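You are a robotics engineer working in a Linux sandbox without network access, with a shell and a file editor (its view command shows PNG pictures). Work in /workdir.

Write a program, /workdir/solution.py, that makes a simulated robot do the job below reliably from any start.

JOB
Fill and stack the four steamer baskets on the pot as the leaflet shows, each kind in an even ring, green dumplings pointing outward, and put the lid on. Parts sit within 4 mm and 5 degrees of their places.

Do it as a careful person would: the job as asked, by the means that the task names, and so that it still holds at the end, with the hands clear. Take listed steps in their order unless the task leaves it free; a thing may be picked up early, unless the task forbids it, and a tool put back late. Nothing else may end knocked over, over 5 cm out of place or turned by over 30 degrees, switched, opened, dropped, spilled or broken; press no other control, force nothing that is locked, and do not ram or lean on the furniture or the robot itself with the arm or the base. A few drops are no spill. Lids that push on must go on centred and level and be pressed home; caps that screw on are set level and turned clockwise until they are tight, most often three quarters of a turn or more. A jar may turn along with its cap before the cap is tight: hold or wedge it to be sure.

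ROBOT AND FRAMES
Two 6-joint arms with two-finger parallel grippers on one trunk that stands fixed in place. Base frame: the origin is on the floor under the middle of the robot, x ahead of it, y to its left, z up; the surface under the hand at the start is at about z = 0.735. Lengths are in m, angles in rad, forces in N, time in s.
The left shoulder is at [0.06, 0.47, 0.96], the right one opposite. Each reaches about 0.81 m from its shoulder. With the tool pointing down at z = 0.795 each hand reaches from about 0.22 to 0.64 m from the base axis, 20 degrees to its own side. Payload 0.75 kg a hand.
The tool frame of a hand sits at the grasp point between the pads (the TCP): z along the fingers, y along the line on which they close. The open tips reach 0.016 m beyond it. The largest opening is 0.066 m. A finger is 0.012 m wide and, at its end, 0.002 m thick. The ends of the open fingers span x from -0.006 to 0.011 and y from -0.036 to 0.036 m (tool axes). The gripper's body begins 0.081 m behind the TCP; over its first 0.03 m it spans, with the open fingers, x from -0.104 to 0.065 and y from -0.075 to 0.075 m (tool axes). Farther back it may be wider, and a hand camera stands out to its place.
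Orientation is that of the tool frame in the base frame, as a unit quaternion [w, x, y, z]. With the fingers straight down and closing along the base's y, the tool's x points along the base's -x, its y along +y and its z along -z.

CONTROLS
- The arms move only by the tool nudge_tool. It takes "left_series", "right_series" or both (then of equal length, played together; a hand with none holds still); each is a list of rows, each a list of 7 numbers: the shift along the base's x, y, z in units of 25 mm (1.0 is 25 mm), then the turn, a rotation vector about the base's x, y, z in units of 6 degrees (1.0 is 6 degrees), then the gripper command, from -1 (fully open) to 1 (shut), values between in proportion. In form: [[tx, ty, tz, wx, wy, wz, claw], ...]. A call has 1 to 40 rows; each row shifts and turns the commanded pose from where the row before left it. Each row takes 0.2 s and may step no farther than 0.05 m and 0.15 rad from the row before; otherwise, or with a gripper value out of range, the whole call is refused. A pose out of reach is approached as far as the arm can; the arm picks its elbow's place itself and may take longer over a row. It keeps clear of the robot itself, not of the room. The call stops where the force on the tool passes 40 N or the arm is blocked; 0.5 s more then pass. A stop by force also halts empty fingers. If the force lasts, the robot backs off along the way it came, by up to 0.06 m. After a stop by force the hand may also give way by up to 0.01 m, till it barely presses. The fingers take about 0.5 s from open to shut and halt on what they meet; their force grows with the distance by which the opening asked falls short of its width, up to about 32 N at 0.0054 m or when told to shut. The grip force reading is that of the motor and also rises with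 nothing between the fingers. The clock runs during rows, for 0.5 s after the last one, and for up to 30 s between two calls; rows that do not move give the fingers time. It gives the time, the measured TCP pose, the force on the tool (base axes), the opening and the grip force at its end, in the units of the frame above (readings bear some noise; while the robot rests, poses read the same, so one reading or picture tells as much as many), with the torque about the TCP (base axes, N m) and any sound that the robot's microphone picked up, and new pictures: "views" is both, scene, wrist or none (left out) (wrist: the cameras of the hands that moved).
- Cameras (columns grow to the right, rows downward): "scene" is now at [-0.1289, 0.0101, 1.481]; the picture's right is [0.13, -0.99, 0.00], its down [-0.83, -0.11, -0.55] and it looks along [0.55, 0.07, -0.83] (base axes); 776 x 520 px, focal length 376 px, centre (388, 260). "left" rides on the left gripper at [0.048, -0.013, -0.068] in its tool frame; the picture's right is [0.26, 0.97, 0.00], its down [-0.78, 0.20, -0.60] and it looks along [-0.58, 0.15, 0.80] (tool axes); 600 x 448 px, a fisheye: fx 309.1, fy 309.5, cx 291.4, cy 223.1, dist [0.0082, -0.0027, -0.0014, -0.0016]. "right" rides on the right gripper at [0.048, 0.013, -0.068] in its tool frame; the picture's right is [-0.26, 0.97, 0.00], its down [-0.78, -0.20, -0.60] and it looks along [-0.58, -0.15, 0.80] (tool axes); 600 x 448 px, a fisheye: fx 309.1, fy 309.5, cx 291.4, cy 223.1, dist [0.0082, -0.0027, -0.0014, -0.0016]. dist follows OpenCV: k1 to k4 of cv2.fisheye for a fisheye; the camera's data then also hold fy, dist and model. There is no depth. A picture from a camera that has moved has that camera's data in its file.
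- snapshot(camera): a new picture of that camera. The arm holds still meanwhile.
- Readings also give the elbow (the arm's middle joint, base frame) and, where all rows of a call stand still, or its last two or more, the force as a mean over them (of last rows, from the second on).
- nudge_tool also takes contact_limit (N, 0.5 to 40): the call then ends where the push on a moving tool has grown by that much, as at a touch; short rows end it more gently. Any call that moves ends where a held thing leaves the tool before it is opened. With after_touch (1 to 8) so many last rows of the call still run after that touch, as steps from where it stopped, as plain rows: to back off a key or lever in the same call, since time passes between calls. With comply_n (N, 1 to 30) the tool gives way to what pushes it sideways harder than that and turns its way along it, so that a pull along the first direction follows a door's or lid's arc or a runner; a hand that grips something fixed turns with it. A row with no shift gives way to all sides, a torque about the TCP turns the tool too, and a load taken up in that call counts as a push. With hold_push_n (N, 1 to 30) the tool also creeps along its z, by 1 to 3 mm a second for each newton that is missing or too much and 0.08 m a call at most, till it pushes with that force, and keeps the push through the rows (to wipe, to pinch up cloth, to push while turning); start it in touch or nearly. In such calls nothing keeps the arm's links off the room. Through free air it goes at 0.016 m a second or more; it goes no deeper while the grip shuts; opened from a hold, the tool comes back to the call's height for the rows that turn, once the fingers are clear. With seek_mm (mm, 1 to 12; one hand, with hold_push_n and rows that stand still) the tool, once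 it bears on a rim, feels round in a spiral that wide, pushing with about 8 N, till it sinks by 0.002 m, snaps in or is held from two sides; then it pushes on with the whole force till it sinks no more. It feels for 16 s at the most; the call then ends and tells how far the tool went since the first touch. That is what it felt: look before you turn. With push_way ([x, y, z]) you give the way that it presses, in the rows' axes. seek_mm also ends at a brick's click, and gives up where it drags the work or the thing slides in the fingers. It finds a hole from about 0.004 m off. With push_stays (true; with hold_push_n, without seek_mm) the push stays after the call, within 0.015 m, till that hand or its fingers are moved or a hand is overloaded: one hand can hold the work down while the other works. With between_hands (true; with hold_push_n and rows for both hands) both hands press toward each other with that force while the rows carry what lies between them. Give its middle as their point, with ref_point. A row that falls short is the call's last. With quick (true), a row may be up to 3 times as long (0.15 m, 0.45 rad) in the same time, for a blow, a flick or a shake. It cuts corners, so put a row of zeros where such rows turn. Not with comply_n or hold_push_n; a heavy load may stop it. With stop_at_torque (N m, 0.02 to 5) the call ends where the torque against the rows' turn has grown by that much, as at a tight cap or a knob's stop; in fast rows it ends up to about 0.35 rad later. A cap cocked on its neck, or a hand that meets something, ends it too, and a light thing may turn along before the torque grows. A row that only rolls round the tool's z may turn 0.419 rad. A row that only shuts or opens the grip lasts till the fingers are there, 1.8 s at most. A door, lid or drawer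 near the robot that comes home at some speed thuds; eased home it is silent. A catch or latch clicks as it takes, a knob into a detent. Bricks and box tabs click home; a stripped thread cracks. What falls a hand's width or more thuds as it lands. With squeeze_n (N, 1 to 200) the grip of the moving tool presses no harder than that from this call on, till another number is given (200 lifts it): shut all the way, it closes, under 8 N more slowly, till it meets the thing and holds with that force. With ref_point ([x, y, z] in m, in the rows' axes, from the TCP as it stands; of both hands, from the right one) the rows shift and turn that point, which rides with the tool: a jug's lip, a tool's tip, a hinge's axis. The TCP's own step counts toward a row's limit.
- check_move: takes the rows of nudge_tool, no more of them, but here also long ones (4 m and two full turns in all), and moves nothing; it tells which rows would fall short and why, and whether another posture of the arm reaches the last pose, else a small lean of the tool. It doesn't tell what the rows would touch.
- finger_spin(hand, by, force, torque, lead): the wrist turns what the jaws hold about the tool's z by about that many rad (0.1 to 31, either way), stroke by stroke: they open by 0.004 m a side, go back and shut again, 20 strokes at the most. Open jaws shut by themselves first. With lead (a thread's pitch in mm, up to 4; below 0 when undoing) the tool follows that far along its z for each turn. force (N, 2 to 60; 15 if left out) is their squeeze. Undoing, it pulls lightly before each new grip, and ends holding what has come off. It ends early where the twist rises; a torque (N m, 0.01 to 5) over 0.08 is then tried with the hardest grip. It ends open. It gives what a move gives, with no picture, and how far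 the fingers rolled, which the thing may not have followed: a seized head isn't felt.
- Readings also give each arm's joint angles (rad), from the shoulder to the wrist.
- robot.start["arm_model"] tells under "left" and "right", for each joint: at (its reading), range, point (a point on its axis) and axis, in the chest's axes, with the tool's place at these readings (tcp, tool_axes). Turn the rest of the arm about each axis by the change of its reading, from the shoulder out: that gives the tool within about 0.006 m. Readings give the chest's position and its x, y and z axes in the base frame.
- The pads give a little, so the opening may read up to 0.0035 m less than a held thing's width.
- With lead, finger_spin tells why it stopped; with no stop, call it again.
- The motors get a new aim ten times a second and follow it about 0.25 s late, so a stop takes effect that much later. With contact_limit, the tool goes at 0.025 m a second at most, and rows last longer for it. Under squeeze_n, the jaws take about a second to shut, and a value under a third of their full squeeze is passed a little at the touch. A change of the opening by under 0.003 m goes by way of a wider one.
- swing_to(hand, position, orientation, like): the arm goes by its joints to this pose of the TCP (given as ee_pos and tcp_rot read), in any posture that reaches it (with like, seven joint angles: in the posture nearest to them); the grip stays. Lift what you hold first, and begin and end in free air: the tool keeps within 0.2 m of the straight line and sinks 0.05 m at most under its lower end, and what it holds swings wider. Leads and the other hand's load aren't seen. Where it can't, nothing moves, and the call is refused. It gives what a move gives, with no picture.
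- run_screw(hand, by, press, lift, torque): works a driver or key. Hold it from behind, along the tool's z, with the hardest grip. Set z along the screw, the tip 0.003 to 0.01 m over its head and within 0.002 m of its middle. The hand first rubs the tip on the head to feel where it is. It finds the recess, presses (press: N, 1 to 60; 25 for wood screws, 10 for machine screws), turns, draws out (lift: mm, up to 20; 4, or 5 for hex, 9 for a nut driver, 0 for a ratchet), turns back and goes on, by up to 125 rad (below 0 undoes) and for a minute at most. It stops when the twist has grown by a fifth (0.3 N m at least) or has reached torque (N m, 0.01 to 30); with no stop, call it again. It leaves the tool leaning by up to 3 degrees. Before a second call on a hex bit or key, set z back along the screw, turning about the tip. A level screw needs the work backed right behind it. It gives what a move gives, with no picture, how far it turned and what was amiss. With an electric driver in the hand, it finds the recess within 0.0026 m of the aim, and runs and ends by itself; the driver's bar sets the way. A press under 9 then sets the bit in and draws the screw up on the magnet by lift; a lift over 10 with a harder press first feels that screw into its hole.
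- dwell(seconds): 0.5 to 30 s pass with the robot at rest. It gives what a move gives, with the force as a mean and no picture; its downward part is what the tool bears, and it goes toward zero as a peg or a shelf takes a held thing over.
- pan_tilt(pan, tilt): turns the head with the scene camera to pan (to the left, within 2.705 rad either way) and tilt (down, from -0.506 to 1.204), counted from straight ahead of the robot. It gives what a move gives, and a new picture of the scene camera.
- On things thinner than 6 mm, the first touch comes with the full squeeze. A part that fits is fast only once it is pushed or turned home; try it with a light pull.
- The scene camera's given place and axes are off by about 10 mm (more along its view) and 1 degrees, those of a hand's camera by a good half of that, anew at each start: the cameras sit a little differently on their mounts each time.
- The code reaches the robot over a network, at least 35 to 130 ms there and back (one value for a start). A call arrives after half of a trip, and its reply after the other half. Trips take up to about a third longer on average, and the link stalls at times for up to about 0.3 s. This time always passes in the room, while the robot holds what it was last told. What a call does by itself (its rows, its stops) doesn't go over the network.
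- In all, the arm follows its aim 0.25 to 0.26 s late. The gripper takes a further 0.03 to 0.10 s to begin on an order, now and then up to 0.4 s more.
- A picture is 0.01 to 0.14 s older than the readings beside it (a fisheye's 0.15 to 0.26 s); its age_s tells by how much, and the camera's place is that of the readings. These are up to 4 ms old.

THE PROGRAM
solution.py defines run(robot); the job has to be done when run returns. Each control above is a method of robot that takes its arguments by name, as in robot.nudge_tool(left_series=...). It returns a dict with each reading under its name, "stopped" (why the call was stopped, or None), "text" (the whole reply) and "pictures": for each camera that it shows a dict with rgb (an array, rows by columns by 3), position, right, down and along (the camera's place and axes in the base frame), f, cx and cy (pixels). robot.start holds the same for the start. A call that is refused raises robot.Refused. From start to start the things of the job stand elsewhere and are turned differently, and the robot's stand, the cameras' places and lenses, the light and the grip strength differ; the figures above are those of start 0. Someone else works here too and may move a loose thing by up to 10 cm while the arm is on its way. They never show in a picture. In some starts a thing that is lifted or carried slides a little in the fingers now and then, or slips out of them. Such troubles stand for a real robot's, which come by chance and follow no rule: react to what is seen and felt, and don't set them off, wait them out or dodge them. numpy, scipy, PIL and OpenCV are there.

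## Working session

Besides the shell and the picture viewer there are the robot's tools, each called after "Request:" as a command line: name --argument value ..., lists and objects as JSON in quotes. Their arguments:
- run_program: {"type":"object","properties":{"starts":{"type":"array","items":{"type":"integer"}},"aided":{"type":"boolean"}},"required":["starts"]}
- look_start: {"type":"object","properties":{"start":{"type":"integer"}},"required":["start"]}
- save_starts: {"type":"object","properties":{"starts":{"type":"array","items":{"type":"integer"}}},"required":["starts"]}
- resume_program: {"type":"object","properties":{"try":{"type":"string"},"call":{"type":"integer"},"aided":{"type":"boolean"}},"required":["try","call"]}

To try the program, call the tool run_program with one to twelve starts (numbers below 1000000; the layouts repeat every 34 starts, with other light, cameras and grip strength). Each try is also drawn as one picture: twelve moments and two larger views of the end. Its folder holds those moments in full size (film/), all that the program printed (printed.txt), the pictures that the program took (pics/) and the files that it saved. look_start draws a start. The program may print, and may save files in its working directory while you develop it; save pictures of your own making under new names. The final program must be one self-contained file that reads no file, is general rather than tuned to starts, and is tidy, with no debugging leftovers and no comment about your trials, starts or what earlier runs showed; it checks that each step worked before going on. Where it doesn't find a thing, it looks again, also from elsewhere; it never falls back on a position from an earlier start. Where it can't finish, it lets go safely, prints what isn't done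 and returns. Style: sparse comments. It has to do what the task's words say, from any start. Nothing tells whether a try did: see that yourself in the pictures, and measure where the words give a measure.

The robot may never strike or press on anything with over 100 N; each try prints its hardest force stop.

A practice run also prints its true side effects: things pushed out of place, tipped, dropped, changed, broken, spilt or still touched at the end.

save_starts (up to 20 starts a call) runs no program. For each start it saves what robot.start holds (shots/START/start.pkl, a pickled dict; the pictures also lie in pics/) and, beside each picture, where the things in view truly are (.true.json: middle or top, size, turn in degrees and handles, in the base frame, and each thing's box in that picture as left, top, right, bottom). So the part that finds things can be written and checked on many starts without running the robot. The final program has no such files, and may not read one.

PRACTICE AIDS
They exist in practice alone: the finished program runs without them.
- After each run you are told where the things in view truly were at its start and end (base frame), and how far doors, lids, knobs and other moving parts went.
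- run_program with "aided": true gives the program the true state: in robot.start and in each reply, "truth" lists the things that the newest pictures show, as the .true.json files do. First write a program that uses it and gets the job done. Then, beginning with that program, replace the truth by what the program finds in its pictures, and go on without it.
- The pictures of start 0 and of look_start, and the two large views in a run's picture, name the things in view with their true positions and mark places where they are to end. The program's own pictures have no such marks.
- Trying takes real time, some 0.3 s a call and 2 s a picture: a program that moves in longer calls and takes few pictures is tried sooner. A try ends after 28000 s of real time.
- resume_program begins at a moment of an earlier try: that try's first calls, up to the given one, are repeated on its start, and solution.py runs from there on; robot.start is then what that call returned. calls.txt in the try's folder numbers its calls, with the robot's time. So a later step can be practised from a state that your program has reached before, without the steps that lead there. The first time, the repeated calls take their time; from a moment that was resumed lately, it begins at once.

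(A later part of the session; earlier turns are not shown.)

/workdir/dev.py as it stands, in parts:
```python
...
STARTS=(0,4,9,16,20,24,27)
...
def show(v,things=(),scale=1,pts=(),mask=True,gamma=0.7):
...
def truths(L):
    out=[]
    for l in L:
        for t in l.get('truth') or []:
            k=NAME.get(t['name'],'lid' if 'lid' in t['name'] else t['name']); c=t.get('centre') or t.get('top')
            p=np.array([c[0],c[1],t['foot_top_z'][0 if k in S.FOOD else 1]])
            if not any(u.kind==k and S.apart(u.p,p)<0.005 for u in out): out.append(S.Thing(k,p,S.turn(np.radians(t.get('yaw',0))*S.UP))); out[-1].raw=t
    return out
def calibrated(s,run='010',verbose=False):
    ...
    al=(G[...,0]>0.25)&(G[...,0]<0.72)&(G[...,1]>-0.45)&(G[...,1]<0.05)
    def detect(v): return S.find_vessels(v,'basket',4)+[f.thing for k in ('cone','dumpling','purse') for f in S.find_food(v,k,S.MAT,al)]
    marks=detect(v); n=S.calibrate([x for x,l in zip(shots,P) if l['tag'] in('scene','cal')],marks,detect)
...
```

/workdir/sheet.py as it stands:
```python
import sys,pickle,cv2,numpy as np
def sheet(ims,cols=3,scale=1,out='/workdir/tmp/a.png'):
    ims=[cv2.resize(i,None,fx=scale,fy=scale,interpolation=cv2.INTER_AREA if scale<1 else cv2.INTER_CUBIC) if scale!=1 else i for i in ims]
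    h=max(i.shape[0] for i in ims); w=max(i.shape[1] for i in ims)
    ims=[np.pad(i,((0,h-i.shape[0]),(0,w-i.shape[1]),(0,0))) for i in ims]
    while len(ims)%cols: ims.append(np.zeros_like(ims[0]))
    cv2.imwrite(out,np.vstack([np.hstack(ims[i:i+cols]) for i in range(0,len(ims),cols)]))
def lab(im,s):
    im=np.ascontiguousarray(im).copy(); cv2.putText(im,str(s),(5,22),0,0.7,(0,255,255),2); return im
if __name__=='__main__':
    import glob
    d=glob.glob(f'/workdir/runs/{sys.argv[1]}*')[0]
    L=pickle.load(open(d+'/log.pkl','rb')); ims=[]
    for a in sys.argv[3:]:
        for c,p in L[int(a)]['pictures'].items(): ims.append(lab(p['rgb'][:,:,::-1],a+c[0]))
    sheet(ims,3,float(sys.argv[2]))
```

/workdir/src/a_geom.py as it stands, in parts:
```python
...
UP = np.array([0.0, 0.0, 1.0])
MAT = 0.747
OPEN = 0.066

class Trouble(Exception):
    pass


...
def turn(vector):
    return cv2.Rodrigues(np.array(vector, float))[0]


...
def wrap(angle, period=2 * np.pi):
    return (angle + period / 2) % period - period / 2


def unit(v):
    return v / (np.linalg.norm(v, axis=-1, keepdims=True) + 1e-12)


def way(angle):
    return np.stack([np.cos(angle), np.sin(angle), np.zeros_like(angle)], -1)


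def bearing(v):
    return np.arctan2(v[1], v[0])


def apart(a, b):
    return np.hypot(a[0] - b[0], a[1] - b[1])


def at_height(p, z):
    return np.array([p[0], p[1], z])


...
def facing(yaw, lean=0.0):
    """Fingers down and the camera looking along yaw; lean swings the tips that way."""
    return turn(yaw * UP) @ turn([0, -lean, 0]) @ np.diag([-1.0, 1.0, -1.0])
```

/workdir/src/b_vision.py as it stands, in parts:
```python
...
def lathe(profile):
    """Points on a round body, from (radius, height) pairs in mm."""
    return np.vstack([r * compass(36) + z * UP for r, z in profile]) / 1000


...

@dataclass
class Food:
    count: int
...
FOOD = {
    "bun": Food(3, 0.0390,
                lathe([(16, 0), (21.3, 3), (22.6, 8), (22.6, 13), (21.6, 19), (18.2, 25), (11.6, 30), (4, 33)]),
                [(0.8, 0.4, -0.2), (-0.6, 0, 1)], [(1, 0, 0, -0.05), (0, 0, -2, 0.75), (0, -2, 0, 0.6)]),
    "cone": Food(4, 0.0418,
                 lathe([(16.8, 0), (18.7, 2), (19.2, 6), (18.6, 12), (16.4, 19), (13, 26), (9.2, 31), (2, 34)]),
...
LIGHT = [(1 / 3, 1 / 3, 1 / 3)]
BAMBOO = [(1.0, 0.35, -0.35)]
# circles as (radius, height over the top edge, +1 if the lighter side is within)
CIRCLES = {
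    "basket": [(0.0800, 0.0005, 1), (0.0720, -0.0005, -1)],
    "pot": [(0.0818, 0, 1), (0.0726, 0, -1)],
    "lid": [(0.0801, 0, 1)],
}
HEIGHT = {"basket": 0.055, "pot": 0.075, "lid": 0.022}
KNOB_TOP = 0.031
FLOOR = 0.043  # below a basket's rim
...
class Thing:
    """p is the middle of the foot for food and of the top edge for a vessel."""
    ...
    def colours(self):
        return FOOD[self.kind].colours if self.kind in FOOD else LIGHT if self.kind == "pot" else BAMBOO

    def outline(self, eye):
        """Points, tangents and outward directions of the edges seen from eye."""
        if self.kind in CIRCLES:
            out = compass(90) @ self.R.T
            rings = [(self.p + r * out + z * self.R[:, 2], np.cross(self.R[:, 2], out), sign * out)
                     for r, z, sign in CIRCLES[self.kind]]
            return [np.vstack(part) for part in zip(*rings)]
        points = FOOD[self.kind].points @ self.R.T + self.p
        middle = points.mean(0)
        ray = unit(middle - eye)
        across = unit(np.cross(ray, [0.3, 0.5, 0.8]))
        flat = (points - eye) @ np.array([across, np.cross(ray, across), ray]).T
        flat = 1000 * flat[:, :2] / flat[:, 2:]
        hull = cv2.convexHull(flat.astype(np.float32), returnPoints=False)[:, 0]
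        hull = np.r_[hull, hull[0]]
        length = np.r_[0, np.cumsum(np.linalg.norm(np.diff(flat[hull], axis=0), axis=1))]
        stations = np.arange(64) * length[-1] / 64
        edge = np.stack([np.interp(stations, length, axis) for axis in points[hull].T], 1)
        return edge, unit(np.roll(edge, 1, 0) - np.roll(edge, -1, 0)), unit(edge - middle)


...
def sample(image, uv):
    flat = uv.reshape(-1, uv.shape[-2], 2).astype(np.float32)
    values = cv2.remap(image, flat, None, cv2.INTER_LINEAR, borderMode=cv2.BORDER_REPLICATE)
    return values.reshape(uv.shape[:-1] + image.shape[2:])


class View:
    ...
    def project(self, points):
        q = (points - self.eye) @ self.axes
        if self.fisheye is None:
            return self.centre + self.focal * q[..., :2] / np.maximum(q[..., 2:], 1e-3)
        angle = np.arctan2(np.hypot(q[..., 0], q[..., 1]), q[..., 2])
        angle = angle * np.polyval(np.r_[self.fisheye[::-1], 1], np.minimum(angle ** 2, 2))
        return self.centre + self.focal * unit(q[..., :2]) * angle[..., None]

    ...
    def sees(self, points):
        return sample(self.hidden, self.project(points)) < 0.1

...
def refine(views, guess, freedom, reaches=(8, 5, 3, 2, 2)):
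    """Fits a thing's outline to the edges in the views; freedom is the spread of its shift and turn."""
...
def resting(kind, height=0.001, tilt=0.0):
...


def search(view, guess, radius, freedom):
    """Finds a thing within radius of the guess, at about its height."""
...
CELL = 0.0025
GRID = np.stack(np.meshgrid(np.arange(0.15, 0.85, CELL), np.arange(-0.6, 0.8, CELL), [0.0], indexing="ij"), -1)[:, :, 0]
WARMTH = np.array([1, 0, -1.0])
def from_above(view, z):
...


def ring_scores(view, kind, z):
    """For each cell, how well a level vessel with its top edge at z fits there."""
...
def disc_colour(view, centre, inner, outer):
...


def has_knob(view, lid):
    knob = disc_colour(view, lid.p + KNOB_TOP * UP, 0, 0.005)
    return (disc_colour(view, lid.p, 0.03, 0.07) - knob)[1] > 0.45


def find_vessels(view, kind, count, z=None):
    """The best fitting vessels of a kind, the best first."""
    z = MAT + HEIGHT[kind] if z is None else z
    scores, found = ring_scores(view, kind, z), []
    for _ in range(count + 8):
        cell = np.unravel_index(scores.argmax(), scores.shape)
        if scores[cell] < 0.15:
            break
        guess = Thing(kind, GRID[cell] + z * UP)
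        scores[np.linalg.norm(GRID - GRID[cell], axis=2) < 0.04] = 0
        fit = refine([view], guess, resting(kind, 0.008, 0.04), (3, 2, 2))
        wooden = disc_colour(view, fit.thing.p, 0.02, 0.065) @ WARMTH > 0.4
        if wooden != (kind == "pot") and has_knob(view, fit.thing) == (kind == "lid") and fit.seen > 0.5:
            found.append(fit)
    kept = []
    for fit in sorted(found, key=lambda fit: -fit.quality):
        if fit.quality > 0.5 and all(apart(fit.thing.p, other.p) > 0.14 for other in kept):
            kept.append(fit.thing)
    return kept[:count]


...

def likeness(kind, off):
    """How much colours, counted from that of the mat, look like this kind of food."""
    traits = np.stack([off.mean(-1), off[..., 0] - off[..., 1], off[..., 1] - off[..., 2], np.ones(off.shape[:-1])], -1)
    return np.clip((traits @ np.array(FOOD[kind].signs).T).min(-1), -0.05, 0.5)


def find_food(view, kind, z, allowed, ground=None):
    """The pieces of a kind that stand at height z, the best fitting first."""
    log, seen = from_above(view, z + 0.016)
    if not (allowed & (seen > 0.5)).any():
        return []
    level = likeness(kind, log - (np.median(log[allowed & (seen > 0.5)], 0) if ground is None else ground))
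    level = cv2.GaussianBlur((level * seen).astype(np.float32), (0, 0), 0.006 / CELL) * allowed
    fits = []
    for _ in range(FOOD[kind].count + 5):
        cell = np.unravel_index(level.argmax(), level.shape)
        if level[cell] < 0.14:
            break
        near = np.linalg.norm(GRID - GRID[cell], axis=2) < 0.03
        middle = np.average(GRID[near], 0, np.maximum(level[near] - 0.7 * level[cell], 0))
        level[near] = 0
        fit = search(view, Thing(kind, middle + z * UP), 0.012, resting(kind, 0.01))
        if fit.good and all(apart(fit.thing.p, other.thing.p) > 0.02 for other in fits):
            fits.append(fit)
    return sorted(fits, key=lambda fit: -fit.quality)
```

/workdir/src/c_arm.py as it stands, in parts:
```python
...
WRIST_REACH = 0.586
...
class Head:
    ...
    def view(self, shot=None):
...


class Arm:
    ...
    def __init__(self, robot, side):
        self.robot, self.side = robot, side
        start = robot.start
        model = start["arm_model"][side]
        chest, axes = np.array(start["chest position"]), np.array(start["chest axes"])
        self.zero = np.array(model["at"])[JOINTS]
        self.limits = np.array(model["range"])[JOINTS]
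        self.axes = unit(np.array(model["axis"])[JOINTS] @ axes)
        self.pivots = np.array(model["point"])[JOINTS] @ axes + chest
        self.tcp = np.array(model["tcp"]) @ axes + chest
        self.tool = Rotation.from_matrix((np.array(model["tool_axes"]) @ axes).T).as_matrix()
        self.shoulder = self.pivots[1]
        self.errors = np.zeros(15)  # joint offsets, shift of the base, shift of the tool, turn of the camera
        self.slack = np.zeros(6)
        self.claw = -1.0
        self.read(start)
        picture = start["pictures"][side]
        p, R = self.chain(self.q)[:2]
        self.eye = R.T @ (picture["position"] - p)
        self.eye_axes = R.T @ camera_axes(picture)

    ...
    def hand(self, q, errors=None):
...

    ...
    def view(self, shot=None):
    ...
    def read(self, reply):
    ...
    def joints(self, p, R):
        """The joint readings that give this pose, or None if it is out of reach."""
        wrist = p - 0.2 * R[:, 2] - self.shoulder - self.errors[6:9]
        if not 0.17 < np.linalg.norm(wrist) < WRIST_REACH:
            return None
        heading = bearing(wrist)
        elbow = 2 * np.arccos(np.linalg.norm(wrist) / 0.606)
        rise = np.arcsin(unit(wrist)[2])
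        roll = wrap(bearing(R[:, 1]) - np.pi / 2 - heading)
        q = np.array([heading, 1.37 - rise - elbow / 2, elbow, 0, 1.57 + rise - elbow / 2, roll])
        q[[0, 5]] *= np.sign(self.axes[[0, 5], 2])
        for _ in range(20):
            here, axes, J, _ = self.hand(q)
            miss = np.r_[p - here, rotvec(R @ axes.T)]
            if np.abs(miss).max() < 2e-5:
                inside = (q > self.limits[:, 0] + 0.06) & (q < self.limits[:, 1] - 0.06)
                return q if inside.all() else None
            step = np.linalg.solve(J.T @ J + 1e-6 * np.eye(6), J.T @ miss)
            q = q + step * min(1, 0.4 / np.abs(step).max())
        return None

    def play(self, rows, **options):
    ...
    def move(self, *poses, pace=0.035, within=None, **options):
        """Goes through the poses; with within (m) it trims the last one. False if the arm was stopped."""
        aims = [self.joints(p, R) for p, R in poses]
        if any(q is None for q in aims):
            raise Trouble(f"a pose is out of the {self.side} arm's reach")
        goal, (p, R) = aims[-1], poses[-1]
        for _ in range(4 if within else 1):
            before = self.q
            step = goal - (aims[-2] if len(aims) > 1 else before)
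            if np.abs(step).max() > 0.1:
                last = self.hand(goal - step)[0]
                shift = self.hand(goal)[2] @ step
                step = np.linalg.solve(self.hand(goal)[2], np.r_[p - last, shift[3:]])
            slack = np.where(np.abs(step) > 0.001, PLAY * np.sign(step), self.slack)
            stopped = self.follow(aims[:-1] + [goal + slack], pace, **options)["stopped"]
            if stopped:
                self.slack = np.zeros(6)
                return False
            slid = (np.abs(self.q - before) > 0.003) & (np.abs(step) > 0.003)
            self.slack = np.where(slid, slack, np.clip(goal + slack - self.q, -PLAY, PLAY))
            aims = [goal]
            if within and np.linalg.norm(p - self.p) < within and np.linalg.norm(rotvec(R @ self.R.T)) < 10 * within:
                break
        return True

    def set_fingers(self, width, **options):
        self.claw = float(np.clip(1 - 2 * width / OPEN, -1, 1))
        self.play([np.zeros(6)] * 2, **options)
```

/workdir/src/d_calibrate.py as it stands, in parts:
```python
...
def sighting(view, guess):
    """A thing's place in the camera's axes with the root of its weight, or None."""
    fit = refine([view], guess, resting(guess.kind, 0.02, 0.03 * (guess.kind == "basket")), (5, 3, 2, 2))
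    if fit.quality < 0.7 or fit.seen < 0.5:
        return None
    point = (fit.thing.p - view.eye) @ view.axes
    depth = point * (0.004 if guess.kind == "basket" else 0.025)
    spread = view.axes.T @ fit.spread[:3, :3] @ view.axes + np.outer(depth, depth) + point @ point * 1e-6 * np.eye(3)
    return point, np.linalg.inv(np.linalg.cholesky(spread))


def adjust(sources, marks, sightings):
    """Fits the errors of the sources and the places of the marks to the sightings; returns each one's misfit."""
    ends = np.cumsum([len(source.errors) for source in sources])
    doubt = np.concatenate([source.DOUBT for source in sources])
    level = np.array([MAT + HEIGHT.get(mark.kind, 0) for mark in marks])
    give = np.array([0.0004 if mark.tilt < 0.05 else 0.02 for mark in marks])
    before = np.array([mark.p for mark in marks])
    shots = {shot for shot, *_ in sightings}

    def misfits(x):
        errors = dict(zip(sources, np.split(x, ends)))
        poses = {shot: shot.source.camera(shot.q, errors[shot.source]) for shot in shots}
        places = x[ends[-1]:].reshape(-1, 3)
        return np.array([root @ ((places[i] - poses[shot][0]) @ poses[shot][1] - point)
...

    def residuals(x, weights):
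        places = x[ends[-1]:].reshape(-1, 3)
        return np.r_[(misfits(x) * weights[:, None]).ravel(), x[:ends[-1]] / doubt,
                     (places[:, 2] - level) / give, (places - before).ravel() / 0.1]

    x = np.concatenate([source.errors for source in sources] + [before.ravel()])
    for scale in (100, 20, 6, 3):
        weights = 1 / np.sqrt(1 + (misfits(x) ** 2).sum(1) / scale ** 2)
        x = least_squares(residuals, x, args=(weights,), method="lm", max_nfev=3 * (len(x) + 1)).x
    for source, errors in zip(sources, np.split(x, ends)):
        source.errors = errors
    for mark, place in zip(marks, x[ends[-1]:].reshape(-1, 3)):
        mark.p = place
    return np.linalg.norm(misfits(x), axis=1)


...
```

View /workdir/tmp/a.png

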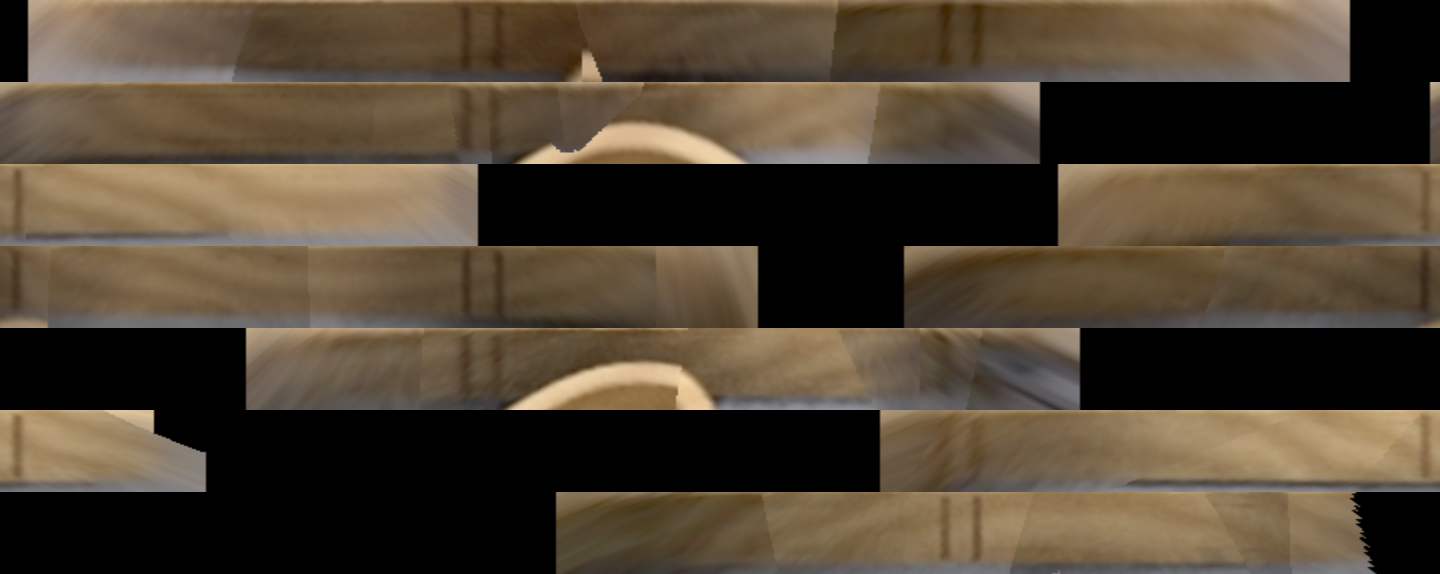

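```bash
cd /workdir; cat > s4.py <<'E'
from dev import *
ims=[]
for s in STARTS:
    A,H,shots,marks,P=calibrated(s); v=H.view(shots[0]); T=truths(P)
    B=find_vessels(v,'basket',4); pot=find_vessels(v,'pot',1)[0]; lid=find_vessels(v,'lid',1)[0]
    print(s,[round(float(refine([v],b,resting('basket',0.008,0.04),(2,2)).quality),2) for b in B+[pot,lid]])
    if s in (0,20,24,27):
        im=sample(v.rgb,v.project(GRID+MAT*UP))[:,:,::-1]; im=cv2.resize((255*(im/255)**0.7).astype(np.uint8),None,fx=2,fy=2)
        for dx in (-0.258,0.108,0.145): cv2.line(im,(0,int((pot.p[0]+dx-0.15)/CELL*2)),(130,int((pot.p[0]+dx-0.15)/CELL*2)),(0,0,255))
        cv2.line(im,(int((pot.p[1]-0.455+0.6)/CELL*2),0),(int((pot.p[1]-0.455+0.6)/CELL*2),100),(0,0,255))
        ims.append(im[::-1,::-1][:,100:])
sheet(ims,2,0.9)
E
python3 s4.py
```

```text
0 [0.98, 0.97, 0.94, 0.9, 0.81, 1.0]
4 [0.96, 0.95, 0.93, 0.9, 0.8, 1.0]
9 [0.98, 0.97, 0.87, 0.5, 0.8, 1.0]
16 [0.98, 0.97, 0.95, 0.76, 0.79, 1.0]
20 [0.97, 0.9, 0.87, 0.75, 1.0]
24 [0.99, 0.94, 0.93, 0.84, 0.83, 1.0]
27 [0.98, 0.97, 0.94, 0.92, 0.77, 1.0]
```

View /workdir/tmp/a.png

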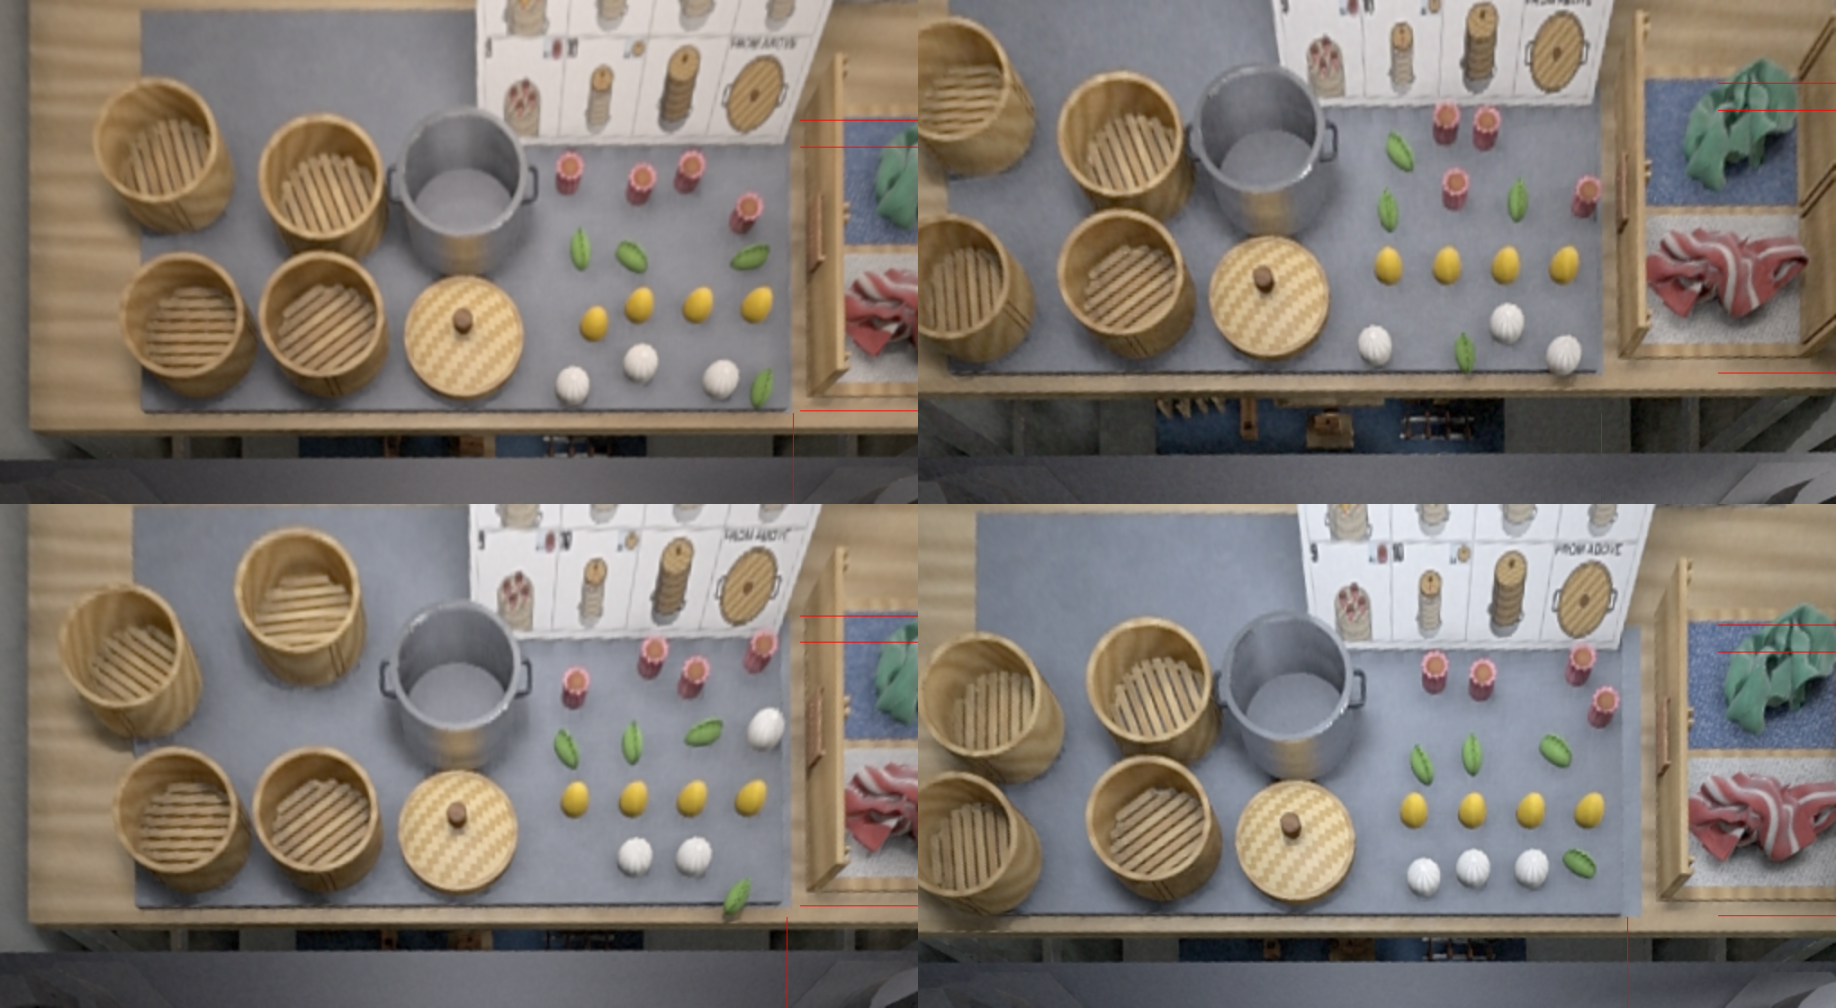

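```bash
cd /workdir; python3 - <<'E'
s=open('src/b_vision.py').read()
s=s.replace('''        return FOOD[self.kind].colours if self.kind in FOOD else LIGHT if self.kind == "pot" else BAMBOO
''','''        return FOOD[self.kind].colours if self.kind in FOOD else STEEL if self.kind == "pot" else BAMBOO
''')
s=s.replace('''BAMBOO = [(1.0, 0.35, -0.35)]
''','''BAMBOO = [(1.0, 0.35, -0.35)]
STEEL = LIGHT + [(-0.25, -0.25, -0.25)]
''')
s=s.replace('''    def outline(self, eye):
''','''    def moved(self, p, R):
        return Thing(self.kind, p + R @ self.p, R @ self.R)

    def seen_from(self, p, R):
        return Thing(self.kind, R.T @ (self.p - p), R.T @ self.R)

    def body(self):
        """Points on its surface."""
        if self.kind in FOOD:
            return FOOD[self.kind].points @ self.R.T + self.p
        return lathe([(80, 0), (80, -1000 * HEIGHT[self.kind]), (40, -1000 * HEIGHT[self.kind])]) @ self.R.T + self.p

    def outline(self, eye):
''')
s=s.replace("        points = FOOD[self.kind].points @ self.R.T + self.p\n        middle","        points = self.body()\n        middle")
s=s.replace('''        fit = refine([view], guess, resting(kind, 0.008, 0.04), (3, 2, 2))
''','''        fit = max(refine([view], guess, resting(kind, 0.008, 0.04), (3, 2, 2)),
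                  refine([view], guess, resting(kind, 0.012, 0.12), (8, 6, 4, 3, 2, 2)), key=lambda fit: fit.quality)
''')
a=s.index('@dataclass\nclass Field'); b=s.index('def likeness')
s=s[:a]+'''def slat_angle(view, basket):
    """The direction of a basket's slats, and how clearly they show (0 to 1)."""
    ticks = np.arange(-0.045, 0.0451, 0.001)
    flat = np.stack(np.meshgrid(ticks, ticks, [-FLOOR], indexing="ij"), -1)[:, :, 0]
    points = flat @ basket.R.T + basket.p
    at_rim = points + (view.eye - points) * FLOOR / ((view.eye - basket.p) @ basket.R[:, 2] + FLOOR)
    plain = view.sees(points) & (np.linalg.norm(at_rim - basket.p, axis=2) < 0.068)
    dx, dy = np.gradient(cv2.GaussianBlur(sample(view.log, view.project(points))[..., 0], (0, 0), 1))
    squares = (dx + 1j * dy) ** 2 * cv2.erode(plain.astype(np.uint8), np.ones((5, 5)))
    return basket.yaw + np.angle(squares.sum()) / 2 + np.pi / 2, abs(squares.sum()) / (np.abs(squares).sum() + 0.5)


def lacing(views, basket, yaw):
    """How much the outer wall looks laced at yaw and at a third of a turn either way."""
    total = 0.0
    for view in views:
        for angle in yaw + np.arange(3) * 2 * np.pi / 3:
            wall = basket.p + 0.08 * way(angle + np.radians(np.arange(-12, 12.1, 0.5)))
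            wall = wall - np.linspace(0.008, 0.035, 10)[:, None, None] * UP
            if unit(view.eye - wall[5, 24]) @ way(angle) > 0.2 and view.sees(wall).all():
                shade = np.median(sample(view.log, view.project(wall))[..., 0], 0)
                dip = np.minimum(shade[:-10], shade[10:]) - shade[5:-5]
                total += np.clip(np.minimum(dip[:-16], dip[16:]).max(), 0, 0.1)
    return total


def handle_angle(view, pot):
    """The direction of the line through the pot's handles, and how clearly they show."""
    bar = [(0.094, y, -0.019) for y in np.linspace(-0.016, 0.016, 7)]
    legs = [(x, y, -0.019) for x in np.linspace(0.083, 0.091, 4) for y in (-0.021, 0.021)]
    handle = np.array(bar + legs)
    across = np.array([(0.005, 0, 0)] * len(bar) + [(0, 0.005, 0)] * len(legs))
    yaws = np.radians(np.arange(0, 360, 0.5))
    turns = np.array([turn(yaw * UP).T for yaw in yaws])
    middle, a, b = (sample(view.log, view.project((handle + k * across) @ turns + pot.p)).mean(2) for k in (0, 1, -1))
    dark = (np.tanh(2 * (a + b - 2 * middle)) * view.sees(handle @ turns + pot.p)).mean(1)
    score = dark + np.roll(dark, len(yaws) // 2)
    return yaws[score.argmax()], score.max()


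@dataclass
class Field:
    """The part of the mat with the food, between the box at its right and the leaflet at its back."""
    front: float
    back: float
    right: float
    left: float  # of the leaflet

    @property
    def cells(self):
        x, y = GRID[..., 0], GRID[..., 1]
        return (x > self.front - 0.035) & ((x < self.back) | (y > self.left)) & (y > self.right - 0.015)


def find_field(view, lid, pot):
    log = from_above(view, MAT)[0]
    x, y = GRID[:, 0, 0], GRID[0, :, 1]
    rows, columns = (x > lid.p[0] - 0.04) & (x < pot.p[0]), (y < pot.p[1] - 0.14) & (y > pot.p[1] - 0.36)
    off = log - np.median(log[rows][:, columns].reshape(-1, 3), 0)
    grey = np.abs(off - off.mean(2, keepdims=True)).max(2) < 0.1
    mat, paper = grey & (np.abs(off.mean(2)) < 0.42), grey & (off.mean(2) > 0.2)

    def edge(share, ticks):
        outside = np.convolve(share < 0.25, np.ones(3), "valid") == 3
        return ticks[outside.argmax() if outside.any() else -1]

    near, beside = x < x[rows].mean(), y < y[columns].mean()
    white = np.pad(paper[:, columns].mean(1), 30, mode="edge")
    rise = np.convolve(white, np.r_[np.linspace(0.3, 1, 30), 0, -np.linspace(1, 0.3, 30)], "valid")
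    back = x[~near][rise[~near].argmax()]
    sheet = paper[(x > back) & (x < back + 0.15)].mean(0)
    return Field(edge(mat[near][:, columns].mean(1)[::-1], x[near][::-1]), back,
                 edge(mat[rows][:, beside].mean(0)[::-1], y[beside][::-1]), edge(sheet[~beside], y[~beside]))


'''+s[b:]
open('src/b_vision.py','w').write(s)
s=open('src/d_calibrate.py').read()
s=s.replace('0.03 * (guess.kind == "basket"))','0.03 * (guess.kind in CIRCLES))').replace('(0.004 if guess.kind == "basket" else 0.025)','(0.004 if guess.kind in CIRCLES else 0.025)')
s=s.replace("give = np.array([0.0004 if mark.tilt < 0.05 else 0.02 for mark in marks])","give = np.full(len(marks), 0.0004)")
s=s.replace('''        weights = 1 / np.sqrt(1 + (misfits(x) ** 2).sum(1) / scale ** 2)
''','''        weights = 1 / np.sqrt(1 + (misfits(x) ** 2).sum(1) / scale ** 2)
        give = 0.003 if scale > 10 else np.hypot(0.0004, 0.8 * (x[ends[-1] + 2::3] - level))
''').replace("    give = np.full(len(marks), 0.0004)\n","").replace("def residuals(x, weights):","def residuals(x, weights, give):").replace("args=(weights,)","args=(weights, give)")
open('src/d_calibrate.py','w').write(s)
E
sed -i "s/    def detect(v): return S.find_vessels(v,'basket',4)+/    al=S.find_field(v,S.find_vessels(v,'lid',1)[0],S.find_vessels(v,'pot',1)[0]).cells\&(G[...,1]<0.1)\n    def detect(v): return S.find_vessels(v,'basket',4)+S.find_vessels(v,'lid',1)+/" dev.py
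cat > s4.py <<'E'
from dev import *
for s in STARTS:
    A,H,shots,marks,P=calibrated(s,verbose=True); v=H.view(shots[0]); T=truths(P)
    B=find_vessels(v,'basket',4); pot=find_vessels(v,'pot',1)[0]; lid=find_vessels(v,'lid',1)[0]; F=find_field(v,lid,pot)
    print([round(float(refine([v],b,resting('basket',0.008,0.04),(2,2)).quality),2) for b in B+[pot,lid]],np.array([F.front-pot.p[0],F.back-pot.p[0],F.right-pot.p[1],F.left-pot.p[1]]).round(3),[len(find_food(v,k,MAT,F.cells&(GRID[...,1]<pot.p[1]))) for k in FOOD])
    V=[x.source.view(x) for x in shots if x.source is A['left']]; o=[]
    for b in [m for m in marks if m.kind=='basket']:
        t=min(T,key=lambda t:apart(t.p,b.p)); b=refine(V,b,resting('basket',0.01,0.1)).thing; a,c=max((slat_angle(w,b) for w in V),key=lambda x:x[1]); a=t.yaw+wrap(a-t.yaw,np.pi)
        o.append('z%.1f t%.1f a%.1f c%.2f l%.2f/%.2f'%((b.p[2]-t.p[2])*1000,np.degrees(b.tilt),np.degrees(a-t.yaw),c,lacing(V,b,a),lacing(V,b,a+np.pi)))
    f=refine([V[-1]],pot,resting('pot',0.002,0.01)); print('   ',' | '.join(o),'pot %.2f'%f.quality,np.round([np.degrees(handle_angle(V[-1],f.thing)[0]),handle_angle(V[-1],f.thing)[1],np.degrees(handle_angle(v,pot)[0]),handle_angle(v,pot)[1]],2))
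E
python3 s4.py
```

```text
0 17 [np.int64(17), np.int64(16), np.int64(45)] [0.98, 0.97, 0.94, 0.9, 0.85, 1.0] [-0.258  0.112 -0.456 -0.016] [3, 4, 4, 4]
    z0.0 t0.2 a0.6 c0.99 l0.20/0.00 | z-0.0 t0.1 a0.8 c0.99 l0.10/0.00 | z0.6 t0.0 a1.1 c0.99 l0.25/0.00 | z0.3 t0.1 a0.2 c0.99 l0.22/0.00 pot 0.77 [89.    0.77 90.    1.18]
4 17 [np.int64(17), np.int64(18), np.int64(37)] [0.96, 0.95, 0.94, 0.9, 0.85, 1.0] [-0.264  0.116 -0.459 -0.012] [3, 4, 4, 4]
    z0.4 t0.2 a1.3 c0.99 l0.38/0.01 | z0.3 t0.2 a0.8 c0.98 l0.20/0.00 | z0.0 t0.3 a-0.1 c0.98 l0.30/0.00 | z-0.1 t0.3 a0.4 c0.99 l0.30/0.00 pot 0.70 [89.    0.92 90.5   0.87]
9 17 [np.int64(17), np.int64(14), np.int64(42)] [0.97, 0.97, 0.88, 0.77, 0.89, 1.0] [-0.257  0.113 -0.456 -0.009] [4, 4, 4, 4]
    z0.0 t0.2 a0.9 c0.99 l0.20/0.00 | z0.1 t0.2 a0.3 c0.99 l0.20/0.00 | z0.6 t0.4 a0.5 c0.98 l0.20/0.00 | z-15.4 t8.6 a0.2 c0.98 l0.22/0.00 pot 0.89 [90.5   0.31 90.5   1.19]
16 17 [np.int64(17), np.int64(13), np.int64(46)] [0.98, 0.97, 0.94, 0.76, 0.87, 1.0] [-0.259  0.111 -0.454 -0.016] [3, 4, 4, 4]
    z0.0 t0.2 a1.0 c0.99 l0.20/0.01 | z0.4 t0.3 a0.7 c0.99 l0.20/0.01 | z0.0 t0.2 a0.5 c0.99 l0.30/0.00 | z-18.3 t9.7 a-1.3 c0.99 l0.10/0.00 pot 0.84 [90.5   0.82 90.    1.09]
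20 17 [np.int64(16), np.int64(12), np.int64(28)] [0.98, 0.9, 0.87, 0.49, 0.83, 1.0] [-0.257  0.115 -0.458 -0.001] [3, 4, 4, 4]
    z-0.0 t0.2 a1.1 c0.99 l0.20/0.00 | z-1.2 t0.4 a0.3 c0.98 l0.14/0.00 | z-0.1 t0.2 a0.3 c0.98 l0.30/0.00 | z51.0 t4.4 a-42.2 c0.18 l0.00/0.00 pot 0.91 [92.    0.71 91.    0.94]
24 17 [np.int64(17), np.int64(13), np.int64(43)] [0.99, 0.94, 0.93, 0.84, 0.89, 1.0] [-0.257  0.116 -0.462 -0.015] [3, 4, 4, 4]
    z0.4 t0.1 a0.8 c0.99 l0.20/0.00 | z0.0 t0.2 a0.8 c0.99 l0.21/0.00 | z-0.0 t0.0 a0.5 c0.99 l0.16/0.01 | z0.2 t0.2 a-0.6 c0.98 l0.20/0.00 pot 0.87 [91.    0.69 90.5   1.16]
27 17 [np.int64(17), np.int64(15), np.int64(40)] [0.98, 0.97, 0.94, 0.92, 0.9, 1.0] [-0.258  0.112 -0.478 -0.005] [5, 4, 4, 4]
    z-0.2 t0.3 a0.3 c0.99 l0.20/0.02 | z-0.1 t0.3 a0.8 c0.99 l0.20/0.00 | z-0.0 t0.2 a0.5 c0.98 l0.10/0.00 | z0.2 t0.3 a0.2 c0.97 l0.40/0.00 pot 0.80 [90.   0.6 90.5  1.5]
```

```bash
cd /workdir; python3 - <<'E'
s=open('src/b_vision.py').read()
a=s.index('def find_vessels'); b=s.index('def slat_angle')
s=s[:a]+'''def distinct(fits, spacing):
    """The things of the best fits that keep their distance from each other, the best first."""
    kept = []
    for fit in sorted(fits, key=lambda fit: -fit.quality * min(fit.seen, 0.7)):
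        if all(apart(fit.thing.p, other.p) > spacing for other in kept):
            kept.append(fit.thing)
    return kept


def find_vessels(views, kind, z=None):
    z = MAT + HEIGHT[kind] if z is None else z
    fits = []
    for view in views:
        scores = ring_scores(view, kind, z)
        for _ in range(10):
            cell = np.unravel_index(scores.argmax(), scores.shape)
            if scores[cell] < 0.15:
                break
            guess = Thing(kind, GRID[cell] + z * UP)
            scores[np.linalg.norm(GRID - GRID[cell], axis=2) < 0.04] = 0
            fit = max(refine([view], guess, resting(kind, 0.008, 0.04), (3, 2, 2)),
                      refine([view], guess, resting(kind, 0.012, 0.12), (8, 6, 4, 3, 2, 2)), key=lambda f: f.quality)
            if fit.quality > 0.6 and fit.seen > 0.5 and abs(fit.thing.p[2] - z) < 0.03 and looks_right(view, fit.thing):
                fits.append(fit)
    return distinct(fits, 0.14)


'''+s[b:]
a=s.index('def has_knob'); b=s.index('def distinct')
s=s[:a]+'''def looks_right(view, vessel):
    """The pot isn't wooden, and only the lid has a dark knob."""
    inside = disc_colour(view, vessel.p, 0.03, 0.065)
    knob = view.sees((vessel.p + KNOB_TOP * UP)[None])[0] and \\
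        (inside - disc_colour(view, vessel.p + KNOB_TOP * UP, 0, 0.005))[1] > 0.45
    return (inside @ WARMTH > 0.4) != (vessel.kind == "pot") and knob == (vessel.kind == "lid")


'''+s[b:]
a=s.index('def find_food')
s=s[:a]+'''def find_food(view, kind, allowed, z=MAT, ground=None):
    """The pieces of a kind that stand on the allowed cells at height z."""
    log, seen = from_above(view, z + 0.016)
    if not (allowed & (seen > 0.5)).any():
        return []
    level = likeness(kind, log - (np.median(log[allowed & (seen > 0.5)], 0) if ground is None else ground))
    level = cv2.GaussianBlur((level * seen).astype(np.float32), (0, 0), 0.006 / CELL) * allowed
    fits = []
    for _ in range(FOOD[kind].count + 8):
        cell = np.unravel_index(level.argmax(), level.shape)
        if level[cell] < 0.14:
            break
        near = np.linalg.norm(GRID - GRID[cell], axis=2) < 0.03
        middle = np.average(GRID[near], 0, np.maximum(level[near] - 0.7 * level[cell], 0))
        level[near] = 0
        fit = search(view, Thing(kind, middle + z * UP), 0.012, resting(kind, 0.01))
        if fit.good and allowed[np.linalg.norm(GRID - fit.thing.p * [1, 1, 0], axis=2) < 0.008].all():
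            fits.append(fit)
    return distinct(fits, 0.02)


'''
open('src/b_vision.py','w').write(s)
s=open('src/a_geom.py').read()
s=s.replace('''class Trouble(Exception):
    pass
''','''class Mishap(Exception):
    """A step didn't work."""
''')
open('src/a_geom.py','w').write(s)
s=open('src/c_arm.py').read()
a=s.index("        roll = wrap(bearing(R[:, 1])"); b=s.index("        for _ in range(20):")
s=s[:a]+'''        q = np.array([heading * np.sign(self.axes[0, 2]), 1.37 - rise - elbow / 2, elbow, 0, 0, 0])
        _, straight, J, _ = self.hand(q)
        basis = np.c_[J[3:, 3], J[3:, 4], np.cross(J[3:, 3], J[3:, 4])]
        q[3:] = Rotation.from_matrix(basis.T @ R @ straight.T @ basis).as_euler("XYX")
        q[5] *= np.sign(J[3:, 3] @ J[3:, 5])
'''+s[b:]
s=s.replace("return q if inside.all() else None","return q if inside.all() and q[4] > 0.2 and abs(q[3]) < 2.2 else None")
s=s.replace("raise Trouble(","raise Mishap(")
s=s.replace('''        """Goes through the poses; with within (m) it trims the last one. False if the arm was stopped."""''','''        """Goes through the poses; with within (m) it trims the last one."""''')
s=s.replace('''                self.slack = np.zeros(6)
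                return False
''','''                self.slack = np.zeros(6)
                raise Mishap(f"the {self.side} arm was stopped: {stopped}")
''').replace("                break\n        return True\n","                break\n")
s=s.replace('''    def set_fingers(self, width, **options):
        self.claw = float(np.clip(1 - 2 * width / OPEN, -1, 1))
        self.play([np.zeros(6)] * 2, **options)
''','''    def aim_fingers(self, width):
        self.opening = width
        self.claw = float(np.clip(1 - 2 * width / OPEN, -1, 1))

    def set_fingers(self, width, **options):
        self.aim_fingers(width)
        self.play([np.zeros(6)] * 3, **options)

    def pulled_in(self, p, R):
        """The pose, moved toward the shoulder as far as is needed to reach it."""
        wrist = p - 0.2 * R[:, 2] - self.shoulder - self.errors[6:9]
        room = np.sqrt(max((WRIST_REACH - 0.004) ** 2 - wrist[2] ** 2, 0.01))
        return p - max(np.hypot(*wrist[:2]) - room, 0) * way(bearing(wrist)), R

    def heading(self, p):
        return bearing(p - self.shoulder)
''').replace("        self.claw = -1.0\n","        self.aim_fingers(OPEN)\n        self.held = None  # in the tool frame\n")
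open('src/c_arm.py','w').write(s)
E
cat > src/e_room.py <<'E'
# ---------------------------------------------------------------- keeping clear

def block(xs, ys, zs):
    return np.array([(x, y, z) for x in xs for y in ys for z in zs]) / 1000


HAND_BODY = np.vstack([block((-28, 0, 28), range(-78, 79, 26), (-78, -110, -140)),
                       block((-107, -80, -54), (-30, 0, 30), (-78, -110, -140)),
                       block((45, 68), (-33, -11, 11, 33), (-58, -81, -110, -140))])
LEAFLET_LEAN, LEAFLET_TOP, BOX_TOP = 0.5, 1.02, 0.81


def hand_points(width):
    depth = np.linspace(0, 0.09, 10)
    return np.vstack([HAND_BODY] + [
        np.c_[x, side * (width / 2 + y), 0.016 - depth] for side in (-1, 1)
        for x in (-0.0023 - 0.34 * np.minimum(depth, 0.072), 0.0075 + 0.21 * depth)
        for y in (0.09 * depth, 0.0011 + 0.42 * np.minimum(depth, 0.058))])


def tubes(thing):
    """Upright tubes round a thing, as x, y, inner radius, outer radius and top."""
    along = thing.R[:, 0]
    parts = {
        "basket": [(0, 0.072, 0.08, 0.08 * np.sin(thing.tilt))],
        "pot": [(0, 0.072, 0.082, 0), (0.076, -1, 0.027, -0.012), (-0.076, -1, 0.027, -0.012)],
        "lid": [(0, -1, 0.08, 0.008), (0, -1, 0.015, KNOB_TOP)],
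        "bun": [(0, -1, 0.023, 0.022), (0, -1, 0.017, 0.033)],
        "cone": [(0, -1, 0.0195, 0.018), (0, -1, 0.015, 0.034)],
        "dumpling": [(shift, -1, 0.0135, 0.027) for shift in (-0.012, 0, 0.012)],
        "purse": [(0, -1, 0.0175, 0.031)],
    }[thing.kind]
    return [(*(thing.p + shift * along)[:2], inner, outer, thing.p[2] + top) for shift, inner, outer, top in parts]


def outside(*gaps):
    """Signed distance from a body that is bounded by surfaces at these signed distances."""
    return np.linalg.norm(np.maximum(gaps, 0), axis=0) + np.minimum(np.max(gaps, 0), 0)


class Room:
    """What stands on the table, and the ways round it."""

    def __init__(self):
        self.things = []
        self.field = None

    def of_kind(self, *kinds):
        return [thing for thing in self.things if thing.kind in kinds]

    def distances(self, points, skip=()):
        x, y, z = points.T
        gaps = [z - MAT + 0.008]
        if self.field:
            leaflet = (self.field.back - x) * np.cos(LEAFLET_LEAN) + (z - MAT) * np.sin(LEAFLET_LEAN)
            gaps += [outside(leaflet, y - self.field.left, z - LEAFLET_TOP),
                     outside(y - self.field.right + 0.008, z - BOX_TOP)]
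        shapes = [tube for thing in self.things if thing not in skip for tube in tubes(thing)]
        if shapes:
            cx, cy, inner, outer, top = np.array(shapes).T[:, :, None]
            radius = np.hypot(x - cx, y - cy)
            gaps += list(outside(np.maximum(radius - outer, inner - radius), z - top))
        return np.min(gaps, 0)

    def gap(self, arm, q, points, skip, p=None):
        """How far the points of the tool and the forearm stay from everything."""
        here, R, _, pivots = arm.hand(q)
        shift = 0 if p is None else p - here
        links = np.vstack([np.linspace(pivots[2], pivots[4], 8), np.linspace(pivots[4], here - 0.14 * R[:, 2], 3)])
        gaps = self.distances(np.vstack([links, here + points @ R.T]) + shift, skip)
        return min(gaps[:len(links)].min() - 0.04, gaps[len(links):].min())

    def choose(self, arm, options, points, skip=()):
        """Of options (cost, poses, ...), the cheapest one whose poses are in reach and clear, or None."""
        best, least = None, np.inf
        for option in sorted(options, key=lambda option: option[0]):
            if option[0] >= least:
                break
            aims = [arm.joints(*pose) for pose in option[1]]
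            if any(q is None for q in aims):
                continue
            gap = min(self.gap(arm, q, points, skip) for q in aims)
            cost = option[0] + 150 * max(0.01 - gap, 0) + 0.04 * abs(aims[0][5] - arm.q[5]) + \
                2 * max(abs(aims[-1][5]) - 2.8, 0) + 3 * max(0.35 - aims[-1][4], 0)
            if gap > 0.0005 and cost < least:
                best, least = option, cost
        return best

    def route(self, arm, p, R):
        """Poses that lead to this one, straight or over what is in the way."""
        points = hand_points(max(arm.width, arm.opening))
        if arm.held:
            points = np.vstack([points, arm.held.body()[::3]])
        goal = arm.joints(p, R)
        if goal is None:
            raise Mishap(f"a place is out of the {arm.side} arm's reach")
        wanted = min(0.018, self.gap(arm, arm.q, points, ()), self.gap(arm, goal, points, ())) - 0.002
        routes = [[(p, R)]] + [[arm.pulled_in(at_height(arm.p, z), arm.R), arm.pulled_in(at_height(p, z), R), (p, R)]
                               for z in np.arange(max(arm.p[2], p[2]), 1.2, 0.02)]
        best, widest = None, min(0.003, wanted)
        for poses in routes:
            stations = [(arm.p, arm.q)] + [(pose[0], arm.joints(*pose)) for pose in poses]
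            if any(q is None for _, q in stations):
                continue
            gap = min(self.gap(arm, qa + (qb - qa) * share, points, (), a + (b - a) * share)
                      for (a, qa), (b, qb) in zip(stations, stations[1:])
                      for share in np.linspace(0, 1, int(np.linalg.norm(b - a) / 0.015 + np.abs(qb - qa).max() / 0.2) + 2))
            if gap >= wanted:
                return poses
            if gap > widest:
                best, widest = poses, gap
        if best is None:
            raise Mishap(f"the {arm.side} arm has no clear way")
        return best


E
sed -i "s/S.find_vessels(v,'lid',1)/S.find_vessels([v],'lid')[:1]/g; s/S.find_vessels(v,'pot',1)/S.find_vessels([v],'pot')/g; s/S.find_vessels(v,'basket',4)/S.find_vessels([v],'basket')[:4]/; s/\[f.thing for k in ('cone','dumpling','purse') for f in S.find_food(v,k,S.MAT,al)\]/[f for k in ('cone','dumpling','purse') for f in S.find_food(v,k,al)]/" dev.py
cat > s4.py <<'E'
from dev import *
for s in STARTS:
    A,H,shots,marks,P=calibrated(s,verbose=True); v=H.view(shots[0]); T=truths(P); V=[x.source.view(x) for x in shots if x.source is not A['right']]
    B=find_vessels(V,'basket'); pot=find_vessels([v],'pot'); lid=find_vessels([v],'lid'); F=find_field(v,lid[0],pot[0])
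    print(len(B),len(pot),len(lid),len(find_vessels(V,'pot')),len(find_vessels(V,'lid')),[round(1000*min(apart(b.p,t.p) for t in T)) for b in B],[len(find_food(v,k,F.cells&(GRID[...,1]<pot[0].p[1]))) for k in FOOD])
for a in A.values():
    for y,l,d in ((0,0,.5),(2.9,0,.5),(-2,0,.5),(0,.9,.73),(0.6,.9,.54),(-.6,.7,.54),(0,.7,.54)):
        q=a.joints(a.shoulder*[1,1,0]+[d,0,0.76],facing(y,l)); print(None if q is None else q.round(2))
E
python3 s4.py
```

```text
0 17 [np.int64(17), np.int64(16), np.int64(45)] 4 1 1 3 1 [7, 7, 8, 8] [3, 4, 4, 4]
4 17 [np.int64(17), np.int64(18), np.int64(37)] 4 1 1 2 3 [3, 3, 3, 2] [3, 4, 4, 4]
9 17 [np.int64(17), np.int64(13), np.int64(42)] 4 1 1 1 1 [3, 4, 3, 4] [3, 4, 4, 4]
16 17 [np.int64(17), np.int64(13), np.int64(46)] 4 2 1 3 1 [2, 3, 3, 6] [3, 4, 4, 4]
20 16 [np.int64(16), np.int64(12), np.int64(28)] 4 1 2 2 3 [7, 8, 9, 7] [3, 4, 4, 4]
24 17 [np.int64(17), np.int64(13), np.int64(43)] 4 1 1 3 3 [12, 10, 11, 9] [4, 4, 4, 4]
27 17 [np.int64(17), np.int64(15), np.int64(41)] 4 1 1 3 1 [3, 4, 4, 4] [3, 4, 4, 4]
[ 0.03  0.8   1.38 -0.07  0.96  0.01]
[ 0.03  0.79  1.39 -0.07  0.95  2.91]
[ 0.03  0.79  1.39 -0.07  0.95 -1.99]
None
[ 0.24  0.79  1.75 -1.8   0.62  2.36]
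[-0.13  0.75  1.69  1.21  0.47 -1.87]
None
[ 0.02  0.8   1.38 -0.05  0.96  0.02]
[ 0.02  0.79  1.38 -0.05  0.96 -2.88]
[ 0.02  0.79  1.39 -0.05  0.96  2.02]
None
[-0.19  0.79  1.75  1.7   0.61 -2.35]
[ 0.18  0.75  1.68 -1.32  0.49  1.88]
None
```

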